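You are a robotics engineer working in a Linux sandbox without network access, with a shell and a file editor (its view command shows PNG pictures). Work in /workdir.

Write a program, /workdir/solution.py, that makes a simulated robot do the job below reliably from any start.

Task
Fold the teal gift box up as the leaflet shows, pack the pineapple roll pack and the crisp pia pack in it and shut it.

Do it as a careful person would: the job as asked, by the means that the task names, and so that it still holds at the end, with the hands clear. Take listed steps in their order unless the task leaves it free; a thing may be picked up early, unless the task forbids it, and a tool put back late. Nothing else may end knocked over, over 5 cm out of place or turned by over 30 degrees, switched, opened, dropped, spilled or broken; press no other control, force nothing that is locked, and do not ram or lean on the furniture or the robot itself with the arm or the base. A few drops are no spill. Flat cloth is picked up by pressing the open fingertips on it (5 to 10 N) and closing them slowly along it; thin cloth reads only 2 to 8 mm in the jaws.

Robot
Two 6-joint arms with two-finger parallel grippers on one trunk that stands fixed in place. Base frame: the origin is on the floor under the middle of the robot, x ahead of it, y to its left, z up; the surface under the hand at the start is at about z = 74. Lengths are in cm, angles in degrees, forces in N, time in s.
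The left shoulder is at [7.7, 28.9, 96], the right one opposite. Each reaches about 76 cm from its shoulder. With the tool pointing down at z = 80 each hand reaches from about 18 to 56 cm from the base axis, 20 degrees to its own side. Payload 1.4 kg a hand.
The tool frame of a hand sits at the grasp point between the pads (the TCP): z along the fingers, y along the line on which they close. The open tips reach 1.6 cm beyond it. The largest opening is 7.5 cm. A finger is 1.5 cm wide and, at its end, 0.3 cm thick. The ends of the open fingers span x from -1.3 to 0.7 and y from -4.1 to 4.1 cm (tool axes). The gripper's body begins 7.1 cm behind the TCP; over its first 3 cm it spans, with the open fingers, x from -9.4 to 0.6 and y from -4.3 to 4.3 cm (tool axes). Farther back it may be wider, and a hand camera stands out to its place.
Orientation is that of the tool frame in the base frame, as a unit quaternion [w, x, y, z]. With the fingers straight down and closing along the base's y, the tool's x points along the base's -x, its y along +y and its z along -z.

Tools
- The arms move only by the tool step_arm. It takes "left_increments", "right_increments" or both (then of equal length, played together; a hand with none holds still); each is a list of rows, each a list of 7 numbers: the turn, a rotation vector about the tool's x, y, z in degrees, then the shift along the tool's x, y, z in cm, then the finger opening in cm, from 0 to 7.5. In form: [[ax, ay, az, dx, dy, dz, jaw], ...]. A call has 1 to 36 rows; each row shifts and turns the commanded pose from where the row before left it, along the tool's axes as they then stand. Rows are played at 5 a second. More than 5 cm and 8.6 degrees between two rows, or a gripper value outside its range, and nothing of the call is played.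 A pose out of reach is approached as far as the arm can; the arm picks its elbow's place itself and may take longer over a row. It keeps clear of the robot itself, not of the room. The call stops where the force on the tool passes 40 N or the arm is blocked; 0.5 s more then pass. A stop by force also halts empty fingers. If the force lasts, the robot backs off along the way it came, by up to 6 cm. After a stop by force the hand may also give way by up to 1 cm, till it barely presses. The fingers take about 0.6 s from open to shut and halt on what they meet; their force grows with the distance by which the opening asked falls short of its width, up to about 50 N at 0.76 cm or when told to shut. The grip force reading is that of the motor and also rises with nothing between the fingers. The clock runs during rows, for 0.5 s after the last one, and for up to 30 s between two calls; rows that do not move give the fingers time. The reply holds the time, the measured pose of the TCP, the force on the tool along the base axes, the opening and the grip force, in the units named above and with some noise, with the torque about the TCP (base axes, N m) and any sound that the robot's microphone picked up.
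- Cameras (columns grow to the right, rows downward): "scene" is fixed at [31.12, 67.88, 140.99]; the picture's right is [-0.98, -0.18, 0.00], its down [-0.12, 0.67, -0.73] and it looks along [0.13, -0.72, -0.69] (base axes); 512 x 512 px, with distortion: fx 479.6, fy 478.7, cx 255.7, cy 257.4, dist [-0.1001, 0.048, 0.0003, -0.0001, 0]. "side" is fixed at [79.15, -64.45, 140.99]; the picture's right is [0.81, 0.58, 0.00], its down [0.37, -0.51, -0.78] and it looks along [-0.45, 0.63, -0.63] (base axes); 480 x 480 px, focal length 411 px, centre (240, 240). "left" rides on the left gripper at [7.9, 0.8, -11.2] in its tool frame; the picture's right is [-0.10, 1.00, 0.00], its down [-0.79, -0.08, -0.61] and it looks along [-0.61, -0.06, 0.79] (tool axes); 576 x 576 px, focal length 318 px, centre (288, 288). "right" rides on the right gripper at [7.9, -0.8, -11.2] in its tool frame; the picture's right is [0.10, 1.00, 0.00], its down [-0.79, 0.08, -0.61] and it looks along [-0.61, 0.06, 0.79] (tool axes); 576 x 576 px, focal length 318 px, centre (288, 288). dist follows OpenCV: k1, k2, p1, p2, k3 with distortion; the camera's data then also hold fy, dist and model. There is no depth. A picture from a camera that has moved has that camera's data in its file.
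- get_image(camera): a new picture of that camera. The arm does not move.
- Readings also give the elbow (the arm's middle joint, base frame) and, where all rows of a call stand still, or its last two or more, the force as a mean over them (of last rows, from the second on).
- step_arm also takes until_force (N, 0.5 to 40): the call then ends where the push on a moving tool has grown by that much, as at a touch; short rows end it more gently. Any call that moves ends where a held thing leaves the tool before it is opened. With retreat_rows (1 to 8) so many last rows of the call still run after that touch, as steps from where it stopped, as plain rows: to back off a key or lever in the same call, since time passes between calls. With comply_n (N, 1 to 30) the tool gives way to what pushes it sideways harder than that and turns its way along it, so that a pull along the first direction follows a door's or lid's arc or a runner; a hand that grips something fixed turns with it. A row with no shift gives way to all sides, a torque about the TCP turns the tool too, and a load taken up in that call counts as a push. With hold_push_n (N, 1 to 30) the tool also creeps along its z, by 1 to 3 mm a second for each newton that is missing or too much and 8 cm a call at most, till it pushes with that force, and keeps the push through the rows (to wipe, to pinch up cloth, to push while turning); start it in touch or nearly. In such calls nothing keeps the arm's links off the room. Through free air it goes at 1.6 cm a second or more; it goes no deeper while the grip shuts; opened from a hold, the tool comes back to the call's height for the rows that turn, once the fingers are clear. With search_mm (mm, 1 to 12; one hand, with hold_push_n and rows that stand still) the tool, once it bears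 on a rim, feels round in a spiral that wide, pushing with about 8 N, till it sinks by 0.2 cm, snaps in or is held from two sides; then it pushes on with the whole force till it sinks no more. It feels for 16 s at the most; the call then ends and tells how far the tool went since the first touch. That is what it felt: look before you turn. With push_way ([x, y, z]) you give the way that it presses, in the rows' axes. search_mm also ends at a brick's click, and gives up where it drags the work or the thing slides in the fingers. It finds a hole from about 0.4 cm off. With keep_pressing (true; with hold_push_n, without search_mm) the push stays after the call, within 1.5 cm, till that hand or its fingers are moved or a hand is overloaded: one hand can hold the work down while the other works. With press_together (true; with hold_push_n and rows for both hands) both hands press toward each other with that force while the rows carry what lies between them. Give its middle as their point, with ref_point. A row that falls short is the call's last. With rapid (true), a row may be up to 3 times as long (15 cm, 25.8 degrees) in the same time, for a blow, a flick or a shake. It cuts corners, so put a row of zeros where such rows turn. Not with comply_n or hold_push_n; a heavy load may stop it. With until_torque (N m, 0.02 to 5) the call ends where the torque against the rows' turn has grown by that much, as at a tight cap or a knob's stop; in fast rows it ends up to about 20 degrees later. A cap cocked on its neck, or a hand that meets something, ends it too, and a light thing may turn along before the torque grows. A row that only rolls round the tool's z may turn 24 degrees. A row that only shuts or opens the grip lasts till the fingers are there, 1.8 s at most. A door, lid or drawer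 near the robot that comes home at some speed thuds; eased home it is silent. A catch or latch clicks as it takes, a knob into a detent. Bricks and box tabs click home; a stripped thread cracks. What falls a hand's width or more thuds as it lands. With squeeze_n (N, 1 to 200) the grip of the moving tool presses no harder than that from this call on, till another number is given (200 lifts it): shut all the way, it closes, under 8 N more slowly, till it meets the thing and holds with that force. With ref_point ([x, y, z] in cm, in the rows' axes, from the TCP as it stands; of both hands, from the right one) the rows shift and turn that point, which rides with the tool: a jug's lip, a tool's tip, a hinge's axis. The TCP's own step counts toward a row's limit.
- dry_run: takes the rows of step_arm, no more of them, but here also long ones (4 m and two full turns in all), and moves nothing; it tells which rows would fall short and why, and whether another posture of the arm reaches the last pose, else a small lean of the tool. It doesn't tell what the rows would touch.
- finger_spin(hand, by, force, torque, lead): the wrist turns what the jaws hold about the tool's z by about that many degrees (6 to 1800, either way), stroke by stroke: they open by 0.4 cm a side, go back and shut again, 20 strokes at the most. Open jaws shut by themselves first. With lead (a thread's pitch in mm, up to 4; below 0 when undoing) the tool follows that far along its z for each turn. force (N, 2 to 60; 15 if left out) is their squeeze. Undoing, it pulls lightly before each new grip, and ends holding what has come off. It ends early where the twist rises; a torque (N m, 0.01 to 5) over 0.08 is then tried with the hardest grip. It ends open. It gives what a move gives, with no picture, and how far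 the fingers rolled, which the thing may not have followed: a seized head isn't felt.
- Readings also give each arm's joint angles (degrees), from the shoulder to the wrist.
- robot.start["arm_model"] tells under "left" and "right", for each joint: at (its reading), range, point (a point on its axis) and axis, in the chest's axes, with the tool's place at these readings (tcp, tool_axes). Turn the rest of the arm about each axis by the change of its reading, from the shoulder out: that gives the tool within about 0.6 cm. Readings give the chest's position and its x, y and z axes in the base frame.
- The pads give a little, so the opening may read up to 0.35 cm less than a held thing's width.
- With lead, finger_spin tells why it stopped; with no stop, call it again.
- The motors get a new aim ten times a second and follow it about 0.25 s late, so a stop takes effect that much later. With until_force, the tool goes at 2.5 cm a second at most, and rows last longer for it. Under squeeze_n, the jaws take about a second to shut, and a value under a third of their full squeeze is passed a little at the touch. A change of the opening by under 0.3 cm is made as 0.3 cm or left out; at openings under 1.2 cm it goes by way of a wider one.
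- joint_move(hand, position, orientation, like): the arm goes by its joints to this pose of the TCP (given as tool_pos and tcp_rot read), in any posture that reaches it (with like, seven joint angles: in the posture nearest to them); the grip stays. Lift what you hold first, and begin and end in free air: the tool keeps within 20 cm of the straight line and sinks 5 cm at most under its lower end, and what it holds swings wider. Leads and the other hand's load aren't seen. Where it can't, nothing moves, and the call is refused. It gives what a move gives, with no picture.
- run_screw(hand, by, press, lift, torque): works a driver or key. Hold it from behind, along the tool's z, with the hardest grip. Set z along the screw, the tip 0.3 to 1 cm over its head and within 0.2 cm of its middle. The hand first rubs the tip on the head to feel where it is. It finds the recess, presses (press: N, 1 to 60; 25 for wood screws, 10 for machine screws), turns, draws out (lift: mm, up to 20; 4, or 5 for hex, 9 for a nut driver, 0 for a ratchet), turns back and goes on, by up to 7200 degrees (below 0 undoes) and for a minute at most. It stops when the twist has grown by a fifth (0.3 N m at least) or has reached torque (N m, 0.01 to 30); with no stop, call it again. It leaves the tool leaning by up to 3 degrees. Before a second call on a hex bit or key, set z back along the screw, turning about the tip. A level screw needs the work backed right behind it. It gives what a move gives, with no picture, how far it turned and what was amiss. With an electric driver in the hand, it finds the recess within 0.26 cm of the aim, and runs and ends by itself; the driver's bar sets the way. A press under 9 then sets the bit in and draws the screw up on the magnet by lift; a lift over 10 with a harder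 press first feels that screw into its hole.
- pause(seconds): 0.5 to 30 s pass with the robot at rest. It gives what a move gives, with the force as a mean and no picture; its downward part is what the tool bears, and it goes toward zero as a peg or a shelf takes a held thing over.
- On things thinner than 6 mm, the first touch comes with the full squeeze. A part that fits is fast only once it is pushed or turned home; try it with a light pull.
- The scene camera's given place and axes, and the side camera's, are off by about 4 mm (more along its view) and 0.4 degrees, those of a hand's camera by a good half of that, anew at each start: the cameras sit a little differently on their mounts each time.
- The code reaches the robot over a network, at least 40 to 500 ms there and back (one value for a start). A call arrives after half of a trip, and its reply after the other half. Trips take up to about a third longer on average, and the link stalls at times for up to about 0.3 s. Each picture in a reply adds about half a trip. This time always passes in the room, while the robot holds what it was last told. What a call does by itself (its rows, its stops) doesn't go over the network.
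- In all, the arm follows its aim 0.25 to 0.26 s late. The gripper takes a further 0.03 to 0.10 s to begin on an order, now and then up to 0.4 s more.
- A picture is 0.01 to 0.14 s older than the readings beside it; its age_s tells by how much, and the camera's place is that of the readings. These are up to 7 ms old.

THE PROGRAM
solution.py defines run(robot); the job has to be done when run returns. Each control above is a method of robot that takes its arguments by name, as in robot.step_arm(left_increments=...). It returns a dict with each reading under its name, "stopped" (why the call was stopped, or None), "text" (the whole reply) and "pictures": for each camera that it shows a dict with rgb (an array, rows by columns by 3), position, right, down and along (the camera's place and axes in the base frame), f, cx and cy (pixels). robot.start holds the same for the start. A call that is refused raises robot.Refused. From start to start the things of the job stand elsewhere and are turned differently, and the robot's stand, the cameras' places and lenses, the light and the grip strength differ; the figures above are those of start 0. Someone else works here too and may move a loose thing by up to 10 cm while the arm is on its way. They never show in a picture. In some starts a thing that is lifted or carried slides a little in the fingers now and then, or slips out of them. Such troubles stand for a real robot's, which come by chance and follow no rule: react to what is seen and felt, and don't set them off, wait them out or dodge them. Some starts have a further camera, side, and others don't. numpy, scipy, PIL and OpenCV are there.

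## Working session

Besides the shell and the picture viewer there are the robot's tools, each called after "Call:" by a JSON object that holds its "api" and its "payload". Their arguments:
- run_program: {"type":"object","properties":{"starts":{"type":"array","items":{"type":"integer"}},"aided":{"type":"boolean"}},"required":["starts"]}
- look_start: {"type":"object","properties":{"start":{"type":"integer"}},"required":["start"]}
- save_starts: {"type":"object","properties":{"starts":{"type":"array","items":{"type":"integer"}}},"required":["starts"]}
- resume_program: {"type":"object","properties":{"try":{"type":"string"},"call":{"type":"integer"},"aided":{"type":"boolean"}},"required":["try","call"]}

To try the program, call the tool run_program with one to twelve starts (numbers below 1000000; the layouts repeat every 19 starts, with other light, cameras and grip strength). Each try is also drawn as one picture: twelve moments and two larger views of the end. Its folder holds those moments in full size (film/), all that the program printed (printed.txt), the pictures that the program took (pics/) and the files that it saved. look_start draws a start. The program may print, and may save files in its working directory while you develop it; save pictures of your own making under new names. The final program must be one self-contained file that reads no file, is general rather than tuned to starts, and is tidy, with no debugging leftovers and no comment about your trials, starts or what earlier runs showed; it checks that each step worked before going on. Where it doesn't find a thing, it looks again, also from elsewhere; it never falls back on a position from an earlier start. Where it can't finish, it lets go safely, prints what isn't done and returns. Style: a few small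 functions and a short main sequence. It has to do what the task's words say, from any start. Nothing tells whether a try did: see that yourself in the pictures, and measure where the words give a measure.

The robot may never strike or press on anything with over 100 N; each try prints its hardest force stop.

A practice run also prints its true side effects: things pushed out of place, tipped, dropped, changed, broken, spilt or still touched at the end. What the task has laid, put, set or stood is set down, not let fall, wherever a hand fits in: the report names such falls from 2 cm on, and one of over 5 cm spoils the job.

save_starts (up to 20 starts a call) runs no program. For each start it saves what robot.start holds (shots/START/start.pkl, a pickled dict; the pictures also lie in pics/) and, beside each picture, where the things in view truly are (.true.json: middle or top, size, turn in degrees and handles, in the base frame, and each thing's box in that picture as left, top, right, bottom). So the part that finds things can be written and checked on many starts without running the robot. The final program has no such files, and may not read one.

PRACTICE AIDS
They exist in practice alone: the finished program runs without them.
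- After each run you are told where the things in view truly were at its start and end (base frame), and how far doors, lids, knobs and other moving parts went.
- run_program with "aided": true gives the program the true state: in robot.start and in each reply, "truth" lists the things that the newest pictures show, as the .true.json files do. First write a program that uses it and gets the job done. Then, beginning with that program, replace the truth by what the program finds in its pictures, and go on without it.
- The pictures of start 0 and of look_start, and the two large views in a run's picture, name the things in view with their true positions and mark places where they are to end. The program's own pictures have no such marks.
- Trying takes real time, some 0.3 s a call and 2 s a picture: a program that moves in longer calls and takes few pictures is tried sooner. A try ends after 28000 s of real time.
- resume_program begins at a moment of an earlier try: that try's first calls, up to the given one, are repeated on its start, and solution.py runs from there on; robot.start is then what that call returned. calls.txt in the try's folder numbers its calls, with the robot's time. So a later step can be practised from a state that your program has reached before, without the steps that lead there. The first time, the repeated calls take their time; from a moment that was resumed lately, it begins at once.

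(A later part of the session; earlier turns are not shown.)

```bash
cd /workdir; cat dev/core.py dev/model.py dev/h.py
```

```text
import re

import cv2
import numpy as np
from scipy.spatial.transform import Rotation

TABLE = 74.0
JOINTS = [0, 1, 3, 4, 5, 6]
STICTION = np.array([.42, .95, .88, .9, .7, .75])
SAG = np.array([0, -.15, -.17, 0, 0, 0])
STIFFNESS = np.array([75, 75, 75, 11, 10, 10.])
DOWN = np.diag([-1., 1, -1])
TIP = np.array([.6, 0, 1.3])
OPEN = 7.5
EX, EY, EZ = np.eye(3)


class Trouble(Exception):
    """A step cannot be carried on."""


def turn(axis, degrees):
    return cv2.Rodrigues(np.radians(degrees) * np.asarray(axis, float))[0]


def turn_vector(rotation):
    return np.degrees(Rotation.from_matrix(rotation).as_rotvec())


def frame(rotation=np.eye(3), origin=(0, 0, 0)):
    pose = np.eye(4)
    pose[:3, :3], pose[:3, 3] = rotation, origin
    return pose


def apply(pose, points):
    return np.asarray(points, float) @ pose[:3, :3].T + pose[:3, 3]


def gap(a, b):
    """Distance and angle between two poses."""
    cosine = (np.trace(a[:3, :3].T @ b[:3, :3]) - 1) / 2
    return np.linalg.norm(a[:3, 3] - b[:3, 3]), np.degrees(np.arccos(np.clip(cosine, -1, 1)))


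def blend(a, b, share):
    twist = turn_vector(a[:3, :3].T @ b[:3, :3])
    return frame(a[:3, :3] @ turn(twist, share), a[:3, 3] + share * (b[:3, 3] - a[:3, 3]))


def attitude(heading, pitch=25, lean=0):
    """Fingers down, tilted to point along the heading by pitch and to its left by lean."""
    return turn(EZ, heading) @ turn(EX, lean) @ turn(EY, -pitch) @ DOWN


def hand_at(point, rotation, aside=0.):
    """The tool pose that puts the fingertip, or a point aside of it, at a point."""
    return frame(rotation, np.asarray(point, float) - rotation @ (TIP + aside * EY))


class Arm:
    """Kinematics of one arm, its calibration and what it was last told."""

    def __init__(self, start, side, model):
        chest = np.array(start['chest position'])
        self.side = side
        self.zero = np.array(model['at'])[JOINTS]
        self.low, self.high = (np.array(model['range'])[JOINTS] + [3, -3]).T
        self.low[2] = 22
        self.pivots = np.array(model['point'])[JOINTS] + chest
        axes = np.array(model['axis'])[JOINTS]
        self.axes = axes / np.linalg.norm(axes, axis=1)[:, None]
        self.home = frame(Rotation.from_matrix(np.array(model['tool_axes']).T).as_matrix(), model['tcp'] + chest)
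        self.error = np.zeros(9)
        self.jaw = OPEN
        self.read(start)
        self.rebase()

    def chain(self, joints):
        link, axes, pivots = np.eye(4), [], []
        for axis, pivot, angle in zip(self.axes, self.pivots, joints - self.zero):
            axes.append(link[:3, :3] @ axis)
            pivots.append(apply(link, pivot))
            rotation = turn(axis, angle)
            link = link @ frame(rotation, pivot - rotation @ pivot)
        return link @ self.home, np.array(axes), np.array(pivots)

    def invert(self, pose, joints, offset=0):
        for _ in range(40):
            now, axes, pivots = self.chain(joints)
            miss = np.r_[pose[:3, 3] - now[:3, 3], 15 * np.radians(turn_vector(pose[:3, :3] @ now[:3, :3].T))]
            if np.linalg.norm(miss) < .01:
                break
            slope = np.r_[np.cross(axes, now[:3, 3] - pivots).T, 15 * axes.T]
            change = np.degrees(np.linalg.solve(slope.T @ slope + .3 * np.eye(6), slope.T @ miss))
            joints = np.clip(joints + change * min(1, 25 / np.abs(change).max()), self.low + offset, self.high + offset)
        return joints, np.linalg.norm(miss)

    def true_pose(self, joints=None, error=None):
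        error = self.error if error is None else error
        return frame(origin=error[6:9]) @ self.chain((self.joints if joints is None else joints) + error[:6])[0]

    def solve(self, pose, near, slack=.3):
        joints, miss = self.invert(frame(origin=-self.error[6:9]) @ pose, near + self.error[:6], self.error[:6])
        if miss > slack:
            raise Trouble(f'the {self.side} hand cannot reach {np.round(pose[:3, 3])}')
        return joints - self.error[:6]

    def read(self, reply):
        w, x, y, z = reply[self.side + '_tcp_rot']
        self.reading = frame(Rotation.from_quat([x, y, z, w]).as_matrix(), reply[self.side + '_tool_pos'])
        self.joints = self.invert(self.reading, np.array(reply[self.side + '_joint angles'])[JOINTS])[0]
        self.width = reply[self.side + '_width']
        self.force = np.array(reply[self.side + '_contact_force'])
        self.torque = np.array(reply[self.side + '_wrist_torque'])

    def rebase(self):
        """Carry on from where the arm stands."""
        self.sent, self.aim, self.goal = self.reading, self.joints, self.true_pose()
        self.drag, self.trim, self.push = np.zeros(6), np.zeros(6), np.zeros(3)

    def order(self):
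        """The pose to command so that the soft joints come to their aim against friction and load."""
        pose, axes, pivots = self.chain(self.aim)
        torque = np.cross(axes, (apply(pose, TIP) - pivots) / 100) @ self.push
        return self.chain(self.aim + self.drag + self.trim + SAG + np.degrees(torque / STIFFNESS))[0]

    def orders(self, count=1):
        return count * [(self.order(), float(self.jaw))]

    def rows(self, pose, jaw):
        """Rows from the last commanded pose to this one."""
        start, self.sent = self.sent, pose
        distance, angle = gap(start, pose)
        count = int(max(distance / 4.8, angle / 8.3)) + 1
        twist, shift = turn_vector(start[:3, :3].T @ pose[:3, :3]) / count, (pose[:3, 3] - start[:3, 3]) / count
        return [[*twist.tolist(), *(shift @ start[:3, :3] @ turn(twist, i)).tolist(), jaw] for i in range(count)]

    def tip(self, aside=0.):
        return apply(self.true_pose(), TIP + aside * EY)


class Hand(Arm):
    """An arm that moves."""

    def __init__(self, robot, side, model=None):
        super().__init__(robot.start, side, model or robot.start['arm_model'][side])
        self.robot, self.heard = robot, ''
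        self.sign = 1 if side == 'left' else -1

    def plan(self, *poses, jaw=None, push=(0, 0, 0), step=3., swing=7., rest=1, slack=.3):
        """Orders through the poses, with an opening and a force to exert: one for all poses or one for each."""
        pushes = np.broadcast_to(np.asarray(push, float), (len(poses), 3))
        jaws = np.broadcast_to(self.jaw if jaw is None else jaw, len(poses))
        way, aim, goal, force, opening = [], self.aim, self.goal, self.push, jaws[0]
        for pose, wanted, width in zip(poses, pushes, jaws):
            distance, angle = gap(goal, pose)
            count = int(max(distance / step, angle / swing, np.linalg.norm(wanted - force) / 9)) + 1
            for share in np.arange(1, count + 1) / count:
                aim = self.solve(blend(goal, pose, share), aim, slack)
                way.append((aim, force + share * (wanted - force), opening + share * (width - opening)))
            goal, force, opening = pose, wanted, width
        self.goal, orders = goal, []
        for aim, self.push, self.jaw in way:
            self.drag = np.clip(self.drag + 10 * (aim - self.aim), -STICTION, STICTION)
            self.aim, self.trim = aim, self.trim * .7
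            orders += self.orders()
        return orders + self.orders(rest)

    def move(self, *poses, **how):
        options = {name: how.pop(name) for name in ('squeeze_n',) if name in how}
        play({self: self.plan(*poses, **how)}, **options)

    def settle(self, within=.15, tries=3, limit=2.):
        """Correct what friction and load have left of the way to the goal."""
        for _ in range(tries):
            if np.linalg.norm(self.tip() - apply(self.goal, TIP)) < within:
                break
            miss = self.aim - self.joints
            off = np.abs(miss) > [.08, .1, .1, .2, .2, .3]
            onward = miss * self.drag > .5 * np.abs(miss) * STICTION
            self.trim = np.clip(self.trim + off * miss * np.where(onward, 1, .4), -limit * 20 / STIFFNESS ** .6, limit * 20 / STIFFNESS ** .6)
            self.drag = np.where(off, np.sign(miss) * STICTION, self.drag)
            play({self: self.orders(2)})

    def grip(self, jaw, squeeze=200, rest=4):
        self.jaw = jaw
        play({self: self.orders(rest)}, squeeze_n=squeeze)


def play(plans, **options):
    """Play the orders of one hand or of both together."""
    robot, done, length = next(iter(plans)).robot, 0, max(map(len, plans.values()))
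    while done < length:
        rows, owners = {hand: [] for hand in plans}, []
        while done < length and len(owners) < 33:
            new = {hand: hand.rows(*orders[min(done, len(orders) - 1)]) for hand, orders in plans.items()}
            count = max(map(len, new.values()))
            for hand in plans:
                rows[hand] += new[hand] + (count - len(new[hand])) * [[0.] * 6 + new[hand][-1][6:]]
            done += 1
            owners += count * [done]
        reply = robot.step_arm(**{hand.side + '_increments': rows[hand] for hand in plans}, **options)
        lost = re.search(r'row (\d+).*held thing left', reply['stopped'] or '')
        hitch = reply['stopped'] or next((line for line in reply['text'].split('\n') if 'short' in line), None)
        for hand in plans:
            hand.read(reply)
            hand.heard += reply['text']
            if lost:
                hand.sent, done = hand.reading, owners[int(lost[1]) - 1]
            elif hitch:
                hand.rebase()
        if hitch and not lost:
            raise Trouble(hitch)
from core import *

CARD = .3


def mirrored(half):
    return half + [(x, -y) for x, y in half[::-1]]


def blank_panels():
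    """Each panel of the flat blank: its parent, its crease (a point and an axis) and its outline."""
    ear = [(6.15, 8), (6.15, 13.4), (10, 13.4), (11.55, 10.7), (11.65, 8)]
    panels = {
        'base': (None, (0, 0), EX, mirrored([(-5.85, 8.25), (5.85, 8.25)])),
        'front': ('base', (-5.85, 0), EY, mirrored([(-10.85, .3), (-11.3, .9), (-11.85, 1), (-11.85, 8), (-5.85, 8)])),
        'back': ('base', (5.85, 0), -EY, mirrored([(5.85, 8), (11.95, 8)])),
        'lid': ('back', (11.95, 0), -EY, mirrored([(11.95, 7.2), (23.4, 7.2)])),
        'tuck': ('lid', (23.4, 0), -EY, mirrored([(23.4, 6.7), (26.8, 6.7), (27.9, 6.4), (28.55, 5.6), (28.8, 4.7)]))}
    for side, sign in ('left', 1), ('right', -1):
        for name, parent, outline in (
                ('front ear', 'front', [(-x, y) for x, y in ear[::-1]]),
                ('back ear', 'back', ear),
                ('wing', 'lid', [(12, 7.2), (12.6, 8.8), (13.5, 10), (15, 11.3), (16.8, 12.35), (20.6, 12.35), (22.7, 7.2)]),
                ('outer', 'base', [(-5.85, 8.25), (-5.85, 14.35), (5.85, 14.35), (5.85, 8.25)]),
                ('top', f'{side} outer', [(-5.6, 14.35), (-5.6, 15.1), (5.6, 15.1), (5.6, 14.35)]),
                ('inner', f'{side} top', [(-5.4, 15.1), (-5.25, 20.9), (5.25, 20.9), (5.4, 15.1)])):
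            outline = [(x, sign * y) for x, y in outline][::sign]
            panels[f'{side} {name}'] = (parent, outline[0], sign * EX, outline)
    return panels


PANELS = blank_panels()


def panel_pose(name, folds):
    """Where a panel of the flat blank goes in the box's frame when the creases stand at these angles."""
    parent, point, axis, _ = PANELS[name]
    if parent is None:
        return np.eye(4)
    pivot, rotation = np.array([*point, CARD / 2]), turn(axis, folds.get(name, 0))
    return panel_pose(parent, folds) @ frame(rotation, pivot - rotation @ pivot)
import sys,glob,copy,pickle,os; sys.path.insert(0,'/workdir/dev')
from core import *
np.set_printoptions(precision=2,suppress=True,linewidth=200)
CAL0={'left':[-0.95,-0.21,1.9,-7.2,-2.07,-0.49,-2.21,-0.16,0.4],'right':[-0.45,-0.13,0.87,1.48,-0.58,2.97,0.82,-0.31,-0.23]}
SHORT={'front wall':'F','back wall':'B','left front ear':'LFe','right front ear':'RFe','left back ear':'LBe','right back ear':'RBe','left outer wall':'LO','left wall top':'LT','left inner wall':'LI','right outer wall':'RO','right wall top':'RT','right inner wall':'RI','lid':'lid','left lid wing':'LW','right lid wing':'RW','tuck flap':'tk'}
KEYS=('sent','aim','goal','drag','trim','push','jaw','error')
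class Spy:
    def __init__(s,robot,dev): s._r=robot; s._d=dev; s.start=robot.start; s.Refused=robot.Refused
    def __getattr__(s,n):
        f=getattr(s._r,n)
        def g(**k):
            r=f(**k); s._d.after(n,k,r); return r
        return g
class Dev:
    def __init__(s,robot,start=0,parent=None):
        s.robot=Spy(robot,s); m=pickle.load(open(f'/workdir/shots/{start}/start.pkl','rb'))['arm_model']
        s.L,s.R=(Hand(s.robot,h,m[h]) for h in('left','right')); s.hands=[s.L,s.R]; s.states={}; s.n=0; s.npic=0; s.truth=robot.start.get('truth'); s.ang={}
        s.out=open('log.txt','a'); s.clock=robot.start['clock']; s.box=None
        for H in s.hands: H.error=np.array(CAL0[H.side]); H.rebase()
        if parent:
            st=pickle.load(open(glob.glob(f'/workdir/runs/{parent}*/state.pkl')[0],'rb')); k=min(st,key=lambda k:abs(k-s.clock)); print('resume',k,s.clock)
            for H in s.hands: H.__dict__.update(copy.deepcopy(st[k][H.side]))
            s.box=st[k]['box']; s.ang=dict(st[k].get('ang',{})); s.n=st[k]['n']; s.states={a:v for a,v in st.items() if a<=k}
        else: s.upd()
    def after(s,n,k,r):
        s.n+=1
        if r.get('truth') is not None: s.truth=r['truth']
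        if n=='step_arm':
            s.last=r
            for H in s.hands: H.read(r)
            s.clock=r['clock']; s.states[s.clock]={H.side:copy.deepcopy({k:getattr(H,k) for k in KEYS}) for H in s.hands}; s.states[s.clock].update(box=s.box,n=s.n,ang=dict(s.ang))
            pickle.dump(s.states,open('state.pkl','wb'))
            snd=[l for l in r['text'].split('\n') if 'sound' in l or 'click' in l or 'heard' in l]
            if snd: print(s.n,snd)
            print(s.n,r['clock'],[(r[h+'_contact_force'],r[h+'_width'],s.where(H).round(1).tolist(),np.round(gap(H.sent,H.reading),1).tolist()) for h,H in zip(('left','right'),s.hands)],[h[0] for h in k if 'incr' in h],file=s.out,flush=True)
    def upd(s):
        for t in s.truth or []:
            if t['name']=='teal gift box': s.box=frame(turn(EZ,t['yaw']+90),[*t['centre'][:2],74])
    def look(s,cam): return s.robot.get_image(camera=cam)['pictures'][cam]
    def see(s,tag='',cam='side',snap=False):
        p=s.look(cam); s.upd(); s.state(tag)
        if snap: s.keep(p,cam)
    def state(s,tag=''):
        a={}; bx=None
        for t in s.truth or []:
            n=t['name'][14:]
            if n in SHORT: a[SHORT[n]]=t['now']
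            if t['name']=='teal gift box': bx=(t['centre'],t['yaw']+90,t['tilt'])
        s.ang.update(a); print(f"#{s.n} {tag} {bx} "+' '.join(f'{k}={a[k]:.0f}' for k in SHORT.values() if k in a and abs(a[k])>1.5))
    def keep(s,p,c):
        s.npic+=1; pickle.dump((p,s.box,{H.side:(H.true_pose(),H.reading,H.jaw) for H in s.hands},s.truth),open(f'snap{s.npic:02d}_{c}.pkl','wb'))
    def snap(s,*cams):
        for c in cams or ('scene','side'): s.keep(s.look(c),c)
    def where(s,H,aside=0): return apply(np.linalg.inv(s.box),H.tip(aside))
    def err(s,H): return H.tip()-apply(H.goal,TIP)
```

View /workdir/runs/080_start0/film.png

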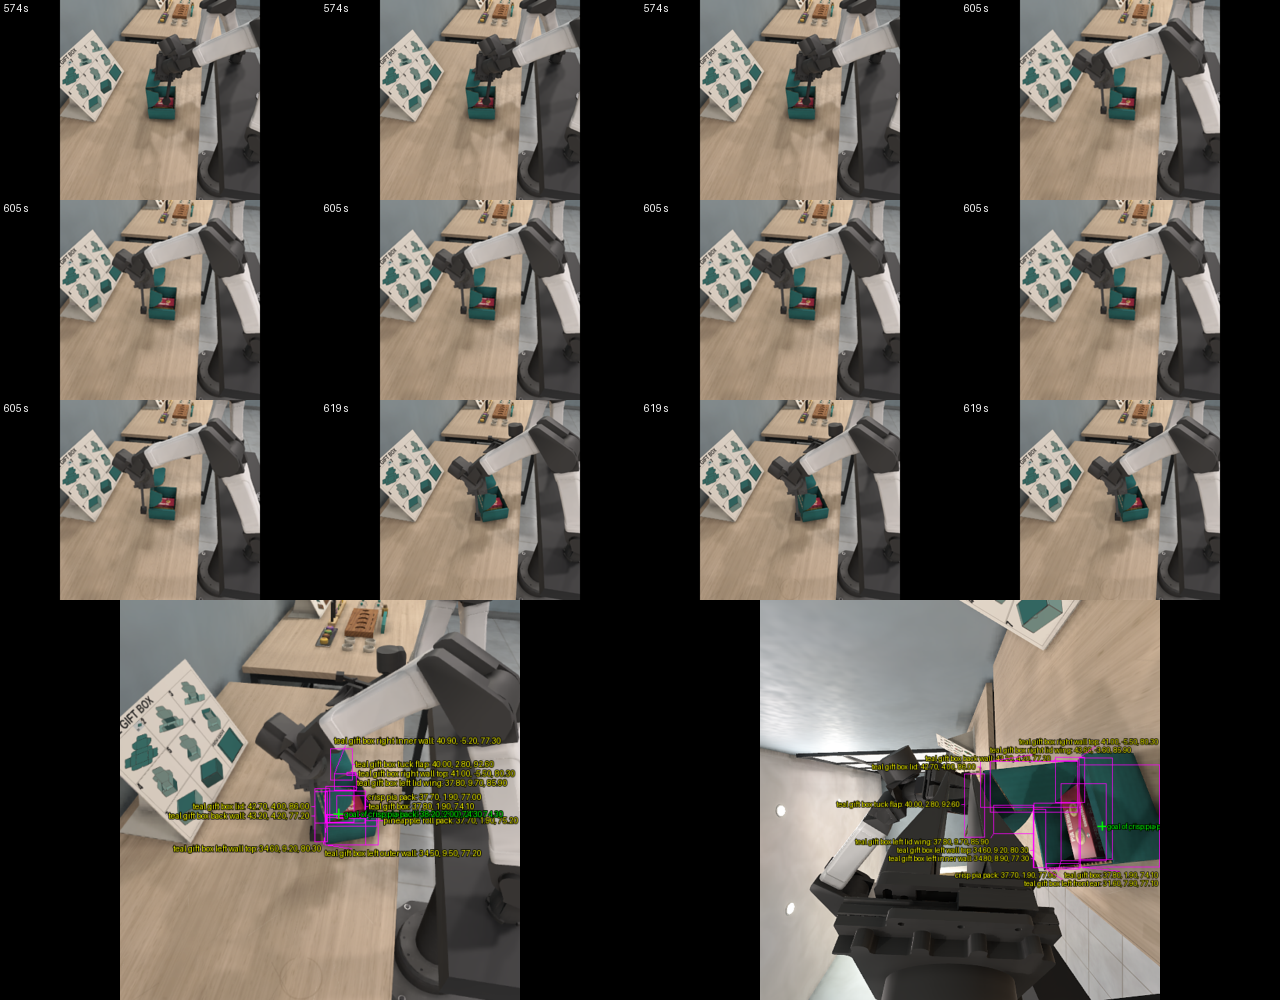

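```bash
cd /workdir; cat runs/080_start0/log.txt; ls runs/080_start0/pics runs/080_start0/film
```

```text
354 595.0 [([-3.8, -0.5, -2.1], 2.73, [-11.9, 28.2, 19.6], [0.4, 1.2]), ([1.1, 1.3, -2.2], 1.4, [1.8, -15.9, 21.0], [0.3, 0.3])] ['l']
355 599.0 [([-6.0, 1.7, -0.8], 0.0, [7.6, 3.7, 14.4], [0.9, 1.3]), ([2.4, 0.6, -1.7], 1.4, [1.8, -15.9, 21.0], [0.3, 0.3])] ['l']
356 600.0 [([-6.4, 0.2, 0.0], 0.0, [8.1, 4.2, 14.4], [0.9, 1.1]), ([1.8, 1.4, -3.4], 1.4, [1.8, -15.9, 21.0], [0.3, 0.3])] ['l']
357 601.0 [([-6.6, 0.7, -1.2], 0.0, [7.8, 4.0, 14.2], [0.5, 1.5]), ([2.1, 1.1, -2.7], 1.4, [1.8, -15.9, 21.0], [0.3, 0.3])] ['l']
358 602.7 [([6.3, 0.0, 0.9], 0.0, [5.8, 4.0, 13.8], [1.0, 1.2]), ([2.2, 1.7, -2.5], 1.4, [1.8, -15.9, 21.0], [0.3, 0.3])] ['l']
359 603.7 [([4.9, -0.9, -0.2], 0.0, [5.6, 3.8, 14.3], [1.2, 1.2]), ([2.1, 1.4, -2.7], 1.4, [1.8, -15.9, 21.0], [0.3, 0.3])] ['l']
361 604.9 [([6.5, -0.4, 1.6], 0.0, [6.1, 3.8, 14.3], [0.8, 0.4]), ([2.5, 0.5, -3.0], 1.4, [1.6, -15.8, 21.0], [0.3, 0.3])] ['l']
362 605.9 [([5.8, -1.0, 0.1], 0.0, [6.0, 3.8, 14.3], [1.1, 1.6]), ([2.3, 1.8, -2.8], 1.4, [1.6, -15.8, 21.0], [0.3, 0.3])] ['l']
364 607.2 [([6.5, 0.4, 0.7], 0.0, [5.6, 3.8, 14.3], [0.6, 0.5]), ([1.3, 2.0, -2.5], 1.4, [1.7, -15.8, 21.0], [0.3, 0.3])] ['l']
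365 608.1 [([5.7, -1.7, 1.1], 0.0, [5.5, 3.8, 14.2], [1.0, 1.6]), ([1.8, 1.2, -3.0], 1.4, [1.7, -15.8, 21.0], [0.3, 0.3])] ['l']
367 609.4 [([5.4, -0.1, 0.5], 0.0, [5.1, 3.7, 14.1], [0.6, 0.7]), ([1.8, 1.4, -2.9], 1.4, [1.5, -15.9, 21.0], [0.3, 0.3])] ['l']
368 610.4 [([4.6, -0.8, 1.3], 0.0, [4.7, 3.8, 14.0], [1.0, 1.8]), ([2.0, 1.2, -3.5], 1.4, [1.5, -15.9, 21.0], [0.3, 0.3])] ['l']
370 611.6 [([5.4, 1.7, 0.9], 0.0, [4.7, 3.3, 13.7], [0.5, 0.5]), ([1.7, 1.6, -3.3], 1.4, [1.1, -16.1, 21.0], [0.3, 0.3])] ['l']
372 612.9 [([5.7, -0.3, 1.2], 0.0, [4.4, 3.1, 13.4], [0.5, 0.4]), ([2.1, 1.6, -2.8], 1.4, [0.9, -16.3, 21.0], [0.3, 0.3])] ['l']
373 613.9 [([4.9, -0.3, -0.5], 0.0, [3.7, 3.5, 12.9], [1.1, 1.3]), ([1.2, 1.5, -2.2], 1.4, [0.9, -16.3, 21.0], [0.3, 0.3])] ['l']
375 615.3 [([4.8, -0.6, 0.1], 0.0, [4.7, 2.6, 12.3], [0.7, 1.0]), ([2.1, 1.0, -2.3], 1.4, [0.1, -16.7, 21.0], [0.3, 0.3])] ['l']
376 616.3 [([3.8, -1.1, 0.1], 0.0, [4.9, 2.7, 12.5], [1.1, 1.8]), ([1.6, 1.9, -3.6], 1.4, [0.1, -16.7, 21.0], [0.3, 0.3])] ['l']
378 617.8 [([5.1, -0.3, 0.3], 0.0, [4.8, 2.4, 11.8], [0.6, 0.5]), ([1.3, 0.9, -1.0], 1.4, [-0.5, -16.8, 21.0], [0.3, 0.3])] ['l']
379 618.9 [([4.2, -1.2, 0.0], 0.0, [4.5, 2.6, 11.7], [1.1, 1.6]), ([2.6, 1.2, -2.9], 1.4, [-0.5, -16.8, 21.0], [0.3, 0.3])] ['l']
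runs/080_start0/film:
00_574s.png
01_574s.png
02_574s.png
03_605s.png
04_605s.png
05_605s.png
06_605s.png
07_605s.png
08_605s.png
09_619s.png
10_619s.png
11_619s.png

runs/080_start0/pics:
417_side.json
417_side.png
424_side.json
424_side.png
428_side.json
428_side.png
431_side.json
431_side.png
434_side.json
434_side.png
436_side.json
436_side.png
439_side.json
439_side.png
442_side.json
442_side.png
445_side.json
445_side.png
```

```bash
cd /workdir; cat runs/076_start0/printed.txt | cut -c1-200; cat runs/079_start0/printed.txt | cut -c1-200; cat runs/078_start0/printed.txt | cut -c1-200; cat dev/geo.py
```

```text
resume 414.0 414.0
#237  ([41.7, 2.1, 74.1], 5.0, 0) F=89 RFe=90 LO=90 LT=82 LI=97 RO=90 RT=82 RI=97 LW=12
#238  ([41.7, 2.1, 74.1], 5.0, 0) F=89 RFe=90 LO=90 LT=82 LI=97 RO=90 RT=82 RI=97 LW=12
#248 above 4.43 4.43 4.0 [-1.1  0.7  0.6] ([41.7, 2.1, 74.1], 5.0, 0) F=89 B=89 RFe=90 LO=90 LT=82 LI=97 RO=90 RT=82 RI=97 LW=12
#251 down [-0.29  0.1   0.2 ] ([41.7, 2.1, 74.1], 5.0, 0) F=89 B=89 RFe=90 LO=90 LT=82 LI=97 RO=90 RT=82 RI=97 LW=12
[([41.6, 2.1, 75.2], 5.0, 0), ([38.5, -33.0, 74.9], 35.0, 0)]
#256  ([41.7, 2.1, 74.1], 5.0, 0) F=89 RFe=90 LO=90 LT=82 LI=97 RO=90 RT=82 RI=97 LW=12
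#266 above 5.08 5.08 6.0 [-2.6 -3.8  0.7] ([41.7, 2.1, 74.1], 5.0, 0) F=89 B=89 RFe=90 LO=90 LT=82 LI=97 RO=90 RT=82 RI=97 LW=12
#269 down [-0.34 -0.16 -0.09] ([41.7, 2.1, 74.1], 5.0, 0) F=89 B=89 RFe=90 LO=90 LT=82 LI=97 RO=90 RT=82 RI=97 LW=12
[([41.6, 2.1, 75.2], 5.0, 0), ([41.5, 2.1, 77.0], 5.0, 0)]
#274  ([41.7, 2.1, 74.1], 5.0, 0) F=89 RFe=90 LO=90 LT=82 LI=97 RO=90 RT=82 RI=97 LW=12
#280 held 0.22 [0.54 0.13 0.03] ([41.7, 2.1, 74.2], 5.0, 0) F=89 B=89 LO=90 LT=82 LI=97 RO=90 RT=82 RI=97 LW=12 tk=3
#284 wing 90 [-0.51  0.44 -0.12] ([41.6, 2.1, 74.2], 4.0, 0) F=89 B=90 RFe=90 LT=82 LI=97 RO=90 RT=82 RI=97 LW=12 RW=107 tk=2
#289 over [-0.01 -0.   -0.03] ([41.7, 2.0, 74.2], 5.0, 1) F=89 B=90 RFe=90 LT=82 LI=97 RO=90 RT=82 RI=97 LW=12 RW=153 tk=3
#291 out ([41.7, 2.0, 74.2], 5.0, 1) B=90 RFe=90 LO=90 LT=82 LI=97 RO=90 RT=82 RI=97 LW=12 RW=88 tk=3
#296  ([41.7, 2.0, 74.1], 5.0, 0) F=89 RFe=90 LO=90 LT=82 LI=97 RO=90 RT=82 RI=97 LW=12 RW=88
#301 held 0.22 [-0.11  0.06  0.12] ([41.6, 2.1, 74.2], 5.0, 0) F=89 B=90 RFe=90 LT=82 LI=97 RO=90 RT=82 RI=97 LW=12 RW=88
#305 wing 90 [-0.63 -0.63 -0.12] ([41.6, 2.1, 74.2], 5.0, 0) F=89 B=90 LO=90 LT=82 LI=97 RO=90 RT=82 RI=97 LW=107 RW=88
#310 over [ 0.08  0.17 -0.17] ([41.6, 2.1, 74.2], 5.0, 1) F=89 B=90 LO=90 LT=82 LI=97 RO=90 RT=82 RI=97 LW=155 RW=88 tk=2
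#312 out ([41.6, 2.1, 74.2], 5.0, 0) F=90 B=90 LO=90 LT=82 LI=97 RO=90 RT=82 RI=97 lid=-2 LW=89 RW=88 tk=2
resume 575.7 575.7
#331  ([42.1, 2.1, 74.1], 1.0, 0) F=90 B=89 LO=90 LT=82 LI=97 RO=90 RT=82 RI=97 LW=89 RW=88 tk=87
#334 (0, 105) [ 0.14  0.04 -0.03] [-0.7  0.1  4.2] ([42.1, 2.1, 74.3], 1.0, 1) F=90 B=89 LO=90 LT=82 LI=97 RO=90 RT=82 RI=97 LW=89 RW=88 tk=96
#336 (3, 114) [-0.06 -0.1  -0.04] [ 1.5 -1.1  4.4] ([42.1, 2.1, 74.3], 1.0, 1) F=90 B=89 LO=90 LT=82 LI=97 RO=90 RT=82 RI=97 LW=89 RW=88 tk=107
#339 (9, 116) [0.18 0.1  0.11] [ 2.8 -1.4  1.8] ([42.1, 2.1, 74.1], 1.0, 0) F=90 B=90 LO=90 LT=82 LI=97 RO=90 RT=82 RI=97 lid=4 LW=89 RW=88 tk=108
#342 (14, 117) [ 0.36 -0.08  0.36] [ 1.9 -1.   1.3] ([42.1, 2.1, 74.1], 1.0, 0) F=90 B=90 LO=90 LT=82 LI=97 RO=90 RT=82 RI=97 lid=6 LW=89 RW=88 tk=109
#345 (19, 118) [ 0.65 -0.07  0.48] [ 1.7 -1.8  3.6] ([42.1, 2.1, 74.1], 1.0, 0) F=90 B=90 LO=90 LT=82 LI=97 RO=90 RT=82 RI=97 lid=9 LW=89 RW=88 tk=112
#348 (25, 118) [ 0.79 -0.02  0.72] [ 2.2 -1.4  3.1] ([42.1, 2.1, 74.1], 1.0, 0) F=90 B=91 RFe=90 LO=90 LT=82 LI=97 RT=82 RI=97 lid=12 LW=89 RW=88 tk=113
#351 (32, 118) [-0.63  0.77 -1.52] [-0.1  1.   0.9] ([42.1, 2.1, 74.1], 1.0, 0) F=90 B=91 RFe=90 LO=90 LT=82 LI=97 RT=82 RI=97 LW=89 RW=88 tk=68
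#354 (38, 118) [ 0.08  0.47 -0.52] [ 2.1 -0.7 -1.6] ([42.1, 2.1, 74.1], 1.0, 0) F=90 B=91 RFe=90 LO=90 LT=82 LI=97 RT=82 RI=97 LW=89 RW=88 tk=67
resume 552.6 552.6
#312  ([41.6, 2.1, 74.2], 5.0, 0) B=90 RBe=90 LO=90 LT=82 LI=97 RO=90 RT=82 RI=97 lid=-2 LW=89 RW=88 tk=2
#321 bent [ 0.01 -0.   -0.2 ] ([41.5, 2.0, 74.6], 5.0, 5) F=90 B=90 RFe=90 RBe=90 LT=82 RO=90 RT=82 RI=97 lid=2 LW=89 RW=88 tk=85
#327 touch [ 0.58  0.26 -0.09] ([41.5, 2.1, 74.6], 5.0, 5) B=90 RFe=90 RBe=90 LT=82 LI=97 RO=90 RT=82 RI=97 lid=2 LW=89 RW=88 tk=86
#329 opened [ 0.55  0.26 -0.09] ([41.5, 2.1, 74.6], 5.0, 4) B=90 RFe=90 RBe=90 LT=82 LI=97 RO=90 RT=82 RI=97 LW=89 RW=88 tk=86
#331 let go [ 0.18  0.18 -0.31] ([42.1, 2.1, 74.1], 1.0, 0) F=90 B=89 LO=90 LT=82 LI=97 RO=90 RT=82 RI=97 LW=89 RW=88 tk=87
#333 over [0.47 0.08 0.21] ([42.1, 2.1, 74.1], 1.0, 0) F=90 B=89 LO=90 LT=82 LI=97 RO=90 RT=82 RI=97 lid=3 LW=89 RW=88 tk=95
#336 38 [-0.45  0.74 -1.26] ([42.1, 2.1, 74.1], 1.0, 0) F=90 B=91 RFe=90 LO=90 LT=82 LI=97 RT=82 RI=97 LW=89 RW=88 tk=60
#340 stop [0.72 0.22 1.27] ([41.3, 9.0, 74.1], 14.0, 0) F=90 B=91 RFe=90 RBe=90 LT=82 RO=90 RT=82 RI=97 lid=5 LW=89 RW=88 tk=60
#344 54 [ 0.04 -0.04  0.12] ([40.8, 9.4, 74.1], 13.0, 0) F=90 B=91 RFe=90 RBe=90 LT=82 RO=90 RT=82 RI=97 lid=4 LW=89 RW=88 tk=60
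#347 70 [0.83 0.04 0.51] ([40.8, 9.4, 74.1], 13.0, 0) F=90 B=91 RFe=90 RBe=90 LT=82 LI=97 RO=90 RT=82 RI=97 lid=4 RW=88 tk=60
#351 released ([41.3, 8.7, 74.1], 9.0, 0) F=90 RFe=90 RBe=90 LT=82 LI=97 RO=90 RT=82 RI=97 LW=89 RW=88 tk=60
#355 pressed [-1.96  1.2  -2.07] ([41.3, 8.7, 74.1], 9.0, 0) F=89 B=91 RFe=90 RBe=90 LO=90 LT=82 LI=97 RO=90 RT=82 RI=97 LW=89
#358 end ([41.3, 8.7, 74.1], 9.0, 0) F=89 B=91 RFe=90 LO=90 LT=82 LI=97 RT=82 RI=97 LW=89 RW=88 tk=60
#360 later ([41.3, 8.7, 74.1], 9.0, 0) F=89 B=91 RFe=90 LO=90 LT=82 LI=97 RT=82 RI=97 LW=89 RW=88 tk=60
"""offline checks: hand cloud, clearances, drawings, fake robot"""
import sys,pickle; sys.path.insert(0,'/workdir/dev')
from model import *
np.set_printoptions(precision=1,suppress=True,linewidth=200)
def boxpts(lo,hi,d=.6):
    g=np.stack(np.meshgrid(*[np.linspace(a,b,max(2,int((b-a)/d)+1)) for a,b in zip(lo,hi)]),-1).reshape(-1,3); return g[((g==lo)|(g==hi)).any(1)]
def cloud(jaw,sign=1):
    C={}; F=[]
    for z in np.arange(1.6,-7.2,-.3):
        lo=np.interp(z,[-5.3,-3.3,-2,-.3,1.6],[-9.4,-6,-4,-2,-.3]); t=np.interp(z,[-7,1.6],[1.9,.3])
        for x in np.linspace(lo,.55,int((.55-lo)/.4)+2):
            for y in (0,t): F+=[(x,jaw/2+y,z),(x,-jaw/2-y,z)]
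    F=np.array(F); C['tip']=F[F[:,2]>0]; C['finger']=F[F[:,2]<=0]
    C['body']=boxpts((-10,-4.3,-10.2),(.6,4.3,-7.1))
    C['motor']=np.array([(-4.7+3.3*np.cos(a),3.3*np.sin(a),z) for a in np.arange(0,6.28,.25) for z in np.arange(-24,-10,.7)])
    c=np.array([7.9,.8*sign,-11.2]); C['cam']=np.r_[c+np.array([.8,0,-1])+boxpts((-1.3,)*3,(1.3,)*3),np.linspace((-1.5,0,-15),c+(.8,0,-1),20)]
    return C
def dist_panel(name,folds,P):
    Q=apply(np.linalg.inv(panel_pose(name,folds)),P); poly=np.array(PANELS[name][3],np.float32)
    a=poly[None]; b=np.roll(poly,-1,0)[None]; q=Q[:,None,:2]; t=np.clip(((q-a)*(b-a)).sum(2)/((b-a)**2).sum(2),0,1); d=np.linalg.norm(a+t[...,None]*(b-a)-q,axis=2).min(1)
    cr=((a[...,1]>q[...,1])!=(b[...,1]>q[...,1]))&(q[...,0]<(b-a)[...,0]*(q-a)[...,1]/((b-a)[...,1]+1e-9)+a[...,0]); d[cr.sum(1)%2==1]=0
    return np.hypot(d,Q[:,2]-.15)-.15
def clear(T,jaw,sign,folds,lim=1.):
    """T: hand in box frame"""
    out=[]
    for part,P in cloud(jaw,sign).items():
        P=apply(T,P)
        if P[:,2].min()<lim and part not in('tip','finger'): out.append(f'{part}/table {P[:,2].min():.1f}')
        for n in PANELS:
            if part in('tip','finger') and np.allclose(panel_pose(n,folds),np.eye(4)): continue
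            d=dist_panel(n,folds,P).min()
            if d<lim: out.append(f'{part}/{n} {d:.1f}')
    return ', '.join(out)
def between(Ta,ja,Tb,jb):
    from scipy.spatial import cKDTree
    return cKDTree(apply(Ta,np.vstack(list(cloud(ja,1).values())))).query(apply(Tb,np.vstack(list(cloud(jb,-1).values()))))[0].min()
ST=pickle.load(open('/workdir/shots/0/start.pkl','rb'))
ARM={s:Arm(ST,k,ST['arm_model'][k]) for s,k in((1,'left'),(-1,'right'))}
def reach(T,sign,push=(0,0,0)):
    """T in world"""
    A=ARM[sign]; q,m=A.invert(T,A.joints); q,m=A.invert(T,q); A.aim=q; A.push=np.array(push,float); O=A.order(); q2,m2=A.invert(O,q)
    cam=apply(O,(7.9,.8*sign,-11.2)); j5=A.chain(q2)[2][3]; marg=np.minimum(q2-A.low,A.high-q2)
    s=f'J{marg.argmin()+1} {marg.min():.0f}'+(f' MISS {max(m,m2):.1f}' if max(m,m2)>.2 else '')+(f' CAM {cam[0]:.1f}' if cam[0]<19.3 and cam[2]<88.5 else '')+(f' WRIST {j5[0]:.1f}' if j5[0]<19.5 and j5[1]*sign<33 else '')
    return s+(' gap %.1f'%gap(O,T)[0] if np.any(push) else '')
def draw(scenes,S=300,k=7.5):
    rows=[]
    for folds,hands in scenes:
        ims=[]
        for u,v,o in((EX,EZ,(0,10)),(-EY,EZ,(0,10)),(EX,EY,(0,0))):
            im=np.full((S,S,3),255,np.uint8); px=lambda P:np.c_[S/2+k*(P@u-o[0]),S/2-k*(P@v-o[1])].astype(np.int32)
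            for T,jaw,sign in hands:
                for x,y in px(apply(T,np.vstack(list(cloud(jaw,sign).values())))): cv2.circle(im,(int(x),int(y)),1,(255,170,120) if sign>0 else (130,130,255),-1)
            for n,(_,_,_,poly) in PANELS.items(): cv2.polylines(im,[px(apply(panel_pose(n,folds),np.c_[poly,[.15]*len(poly)]))],True,(0,110,0),1,cv2.LINE_AA)
            ims.append(im)
        rows.append(np.vstack(ims))
    cv2.imwrite('/tmp/a.png',np.hstack(rows))
def tube(a,b,r,d=.9):
    a,b=np.array(a,float),np.array(b,float); n=np.linalg.norm(b-a); z=(b-a)/n; x=np.cross(z,EX if abs(z[0])<.9 else EY); x/=np.linalg.norm(x); y=np.cross(z,x)
    A=np.arange(0,6.28,d/r); ring=np.outer(np.cos(A),x)+np.outer(np.sin(A),y)
    return np.vstack([a+t*z+r*ring for t in np.linspace(0,n,int(n/d)+2)]+[e+k*r*ring for e in (a,b) for k in (.3,.65)])
def links(A,q):
    T,ax,pv=A.chain(q); c=pv[5]+ax[5]*((pv[4]-pv[5])@ax[5]); o=pv[4]-c; o/=np.linalg.norm(o)
    return {'housing':tube(c+3*o,c+9.7*o,3.6),'wrist':tube(pv[3]-4*ax[3],pv[3]+4*ax[3],3.7),'forearm':tube(pv[3],pv[2]+5*EZ,3.7,1.5)}
def clear_all(box,T,jaw,sign,folds,lim=1.,skip=('tip',)):
    """T in world"""
    A=ARM[sign]; q=A.invert(T,A.invert(T,A.joints)[0])[0]; inv=np.linalg.inv(box); out=[]
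    C={k:apply(inv@T,P) for k,P in cloud(jaw,sign).items()}; C.update({k:apply(inv,P) for k,P in links(A,q).items()})
    for part,P in C.items():
        if part in skip: continue
        if P[:,2].min()<lim and part not in('tip','finger'): out.append(f'{part}/table {P[:,2].min():.1f}')
        for n in PANELS:
            if part in('tip','finger') and np.allclose(panel_pose(n,folds),np.eye(4)): continue
            d=dist_panel(n,folds,P).min()
            if d<lim: out.append(f'{part}/{n} {d:.1f}')
    return ', '.join(out+[reach(T,sign)])
TRAY={'back':89,'lid':1,'front':88,'left wing':14,'right wing':3,**{f'{s} {p}':a for s in('left','right') for p,a in(('front ear',90),('back ear',90),('outer',90),('top',82),('inner',97))}}
```

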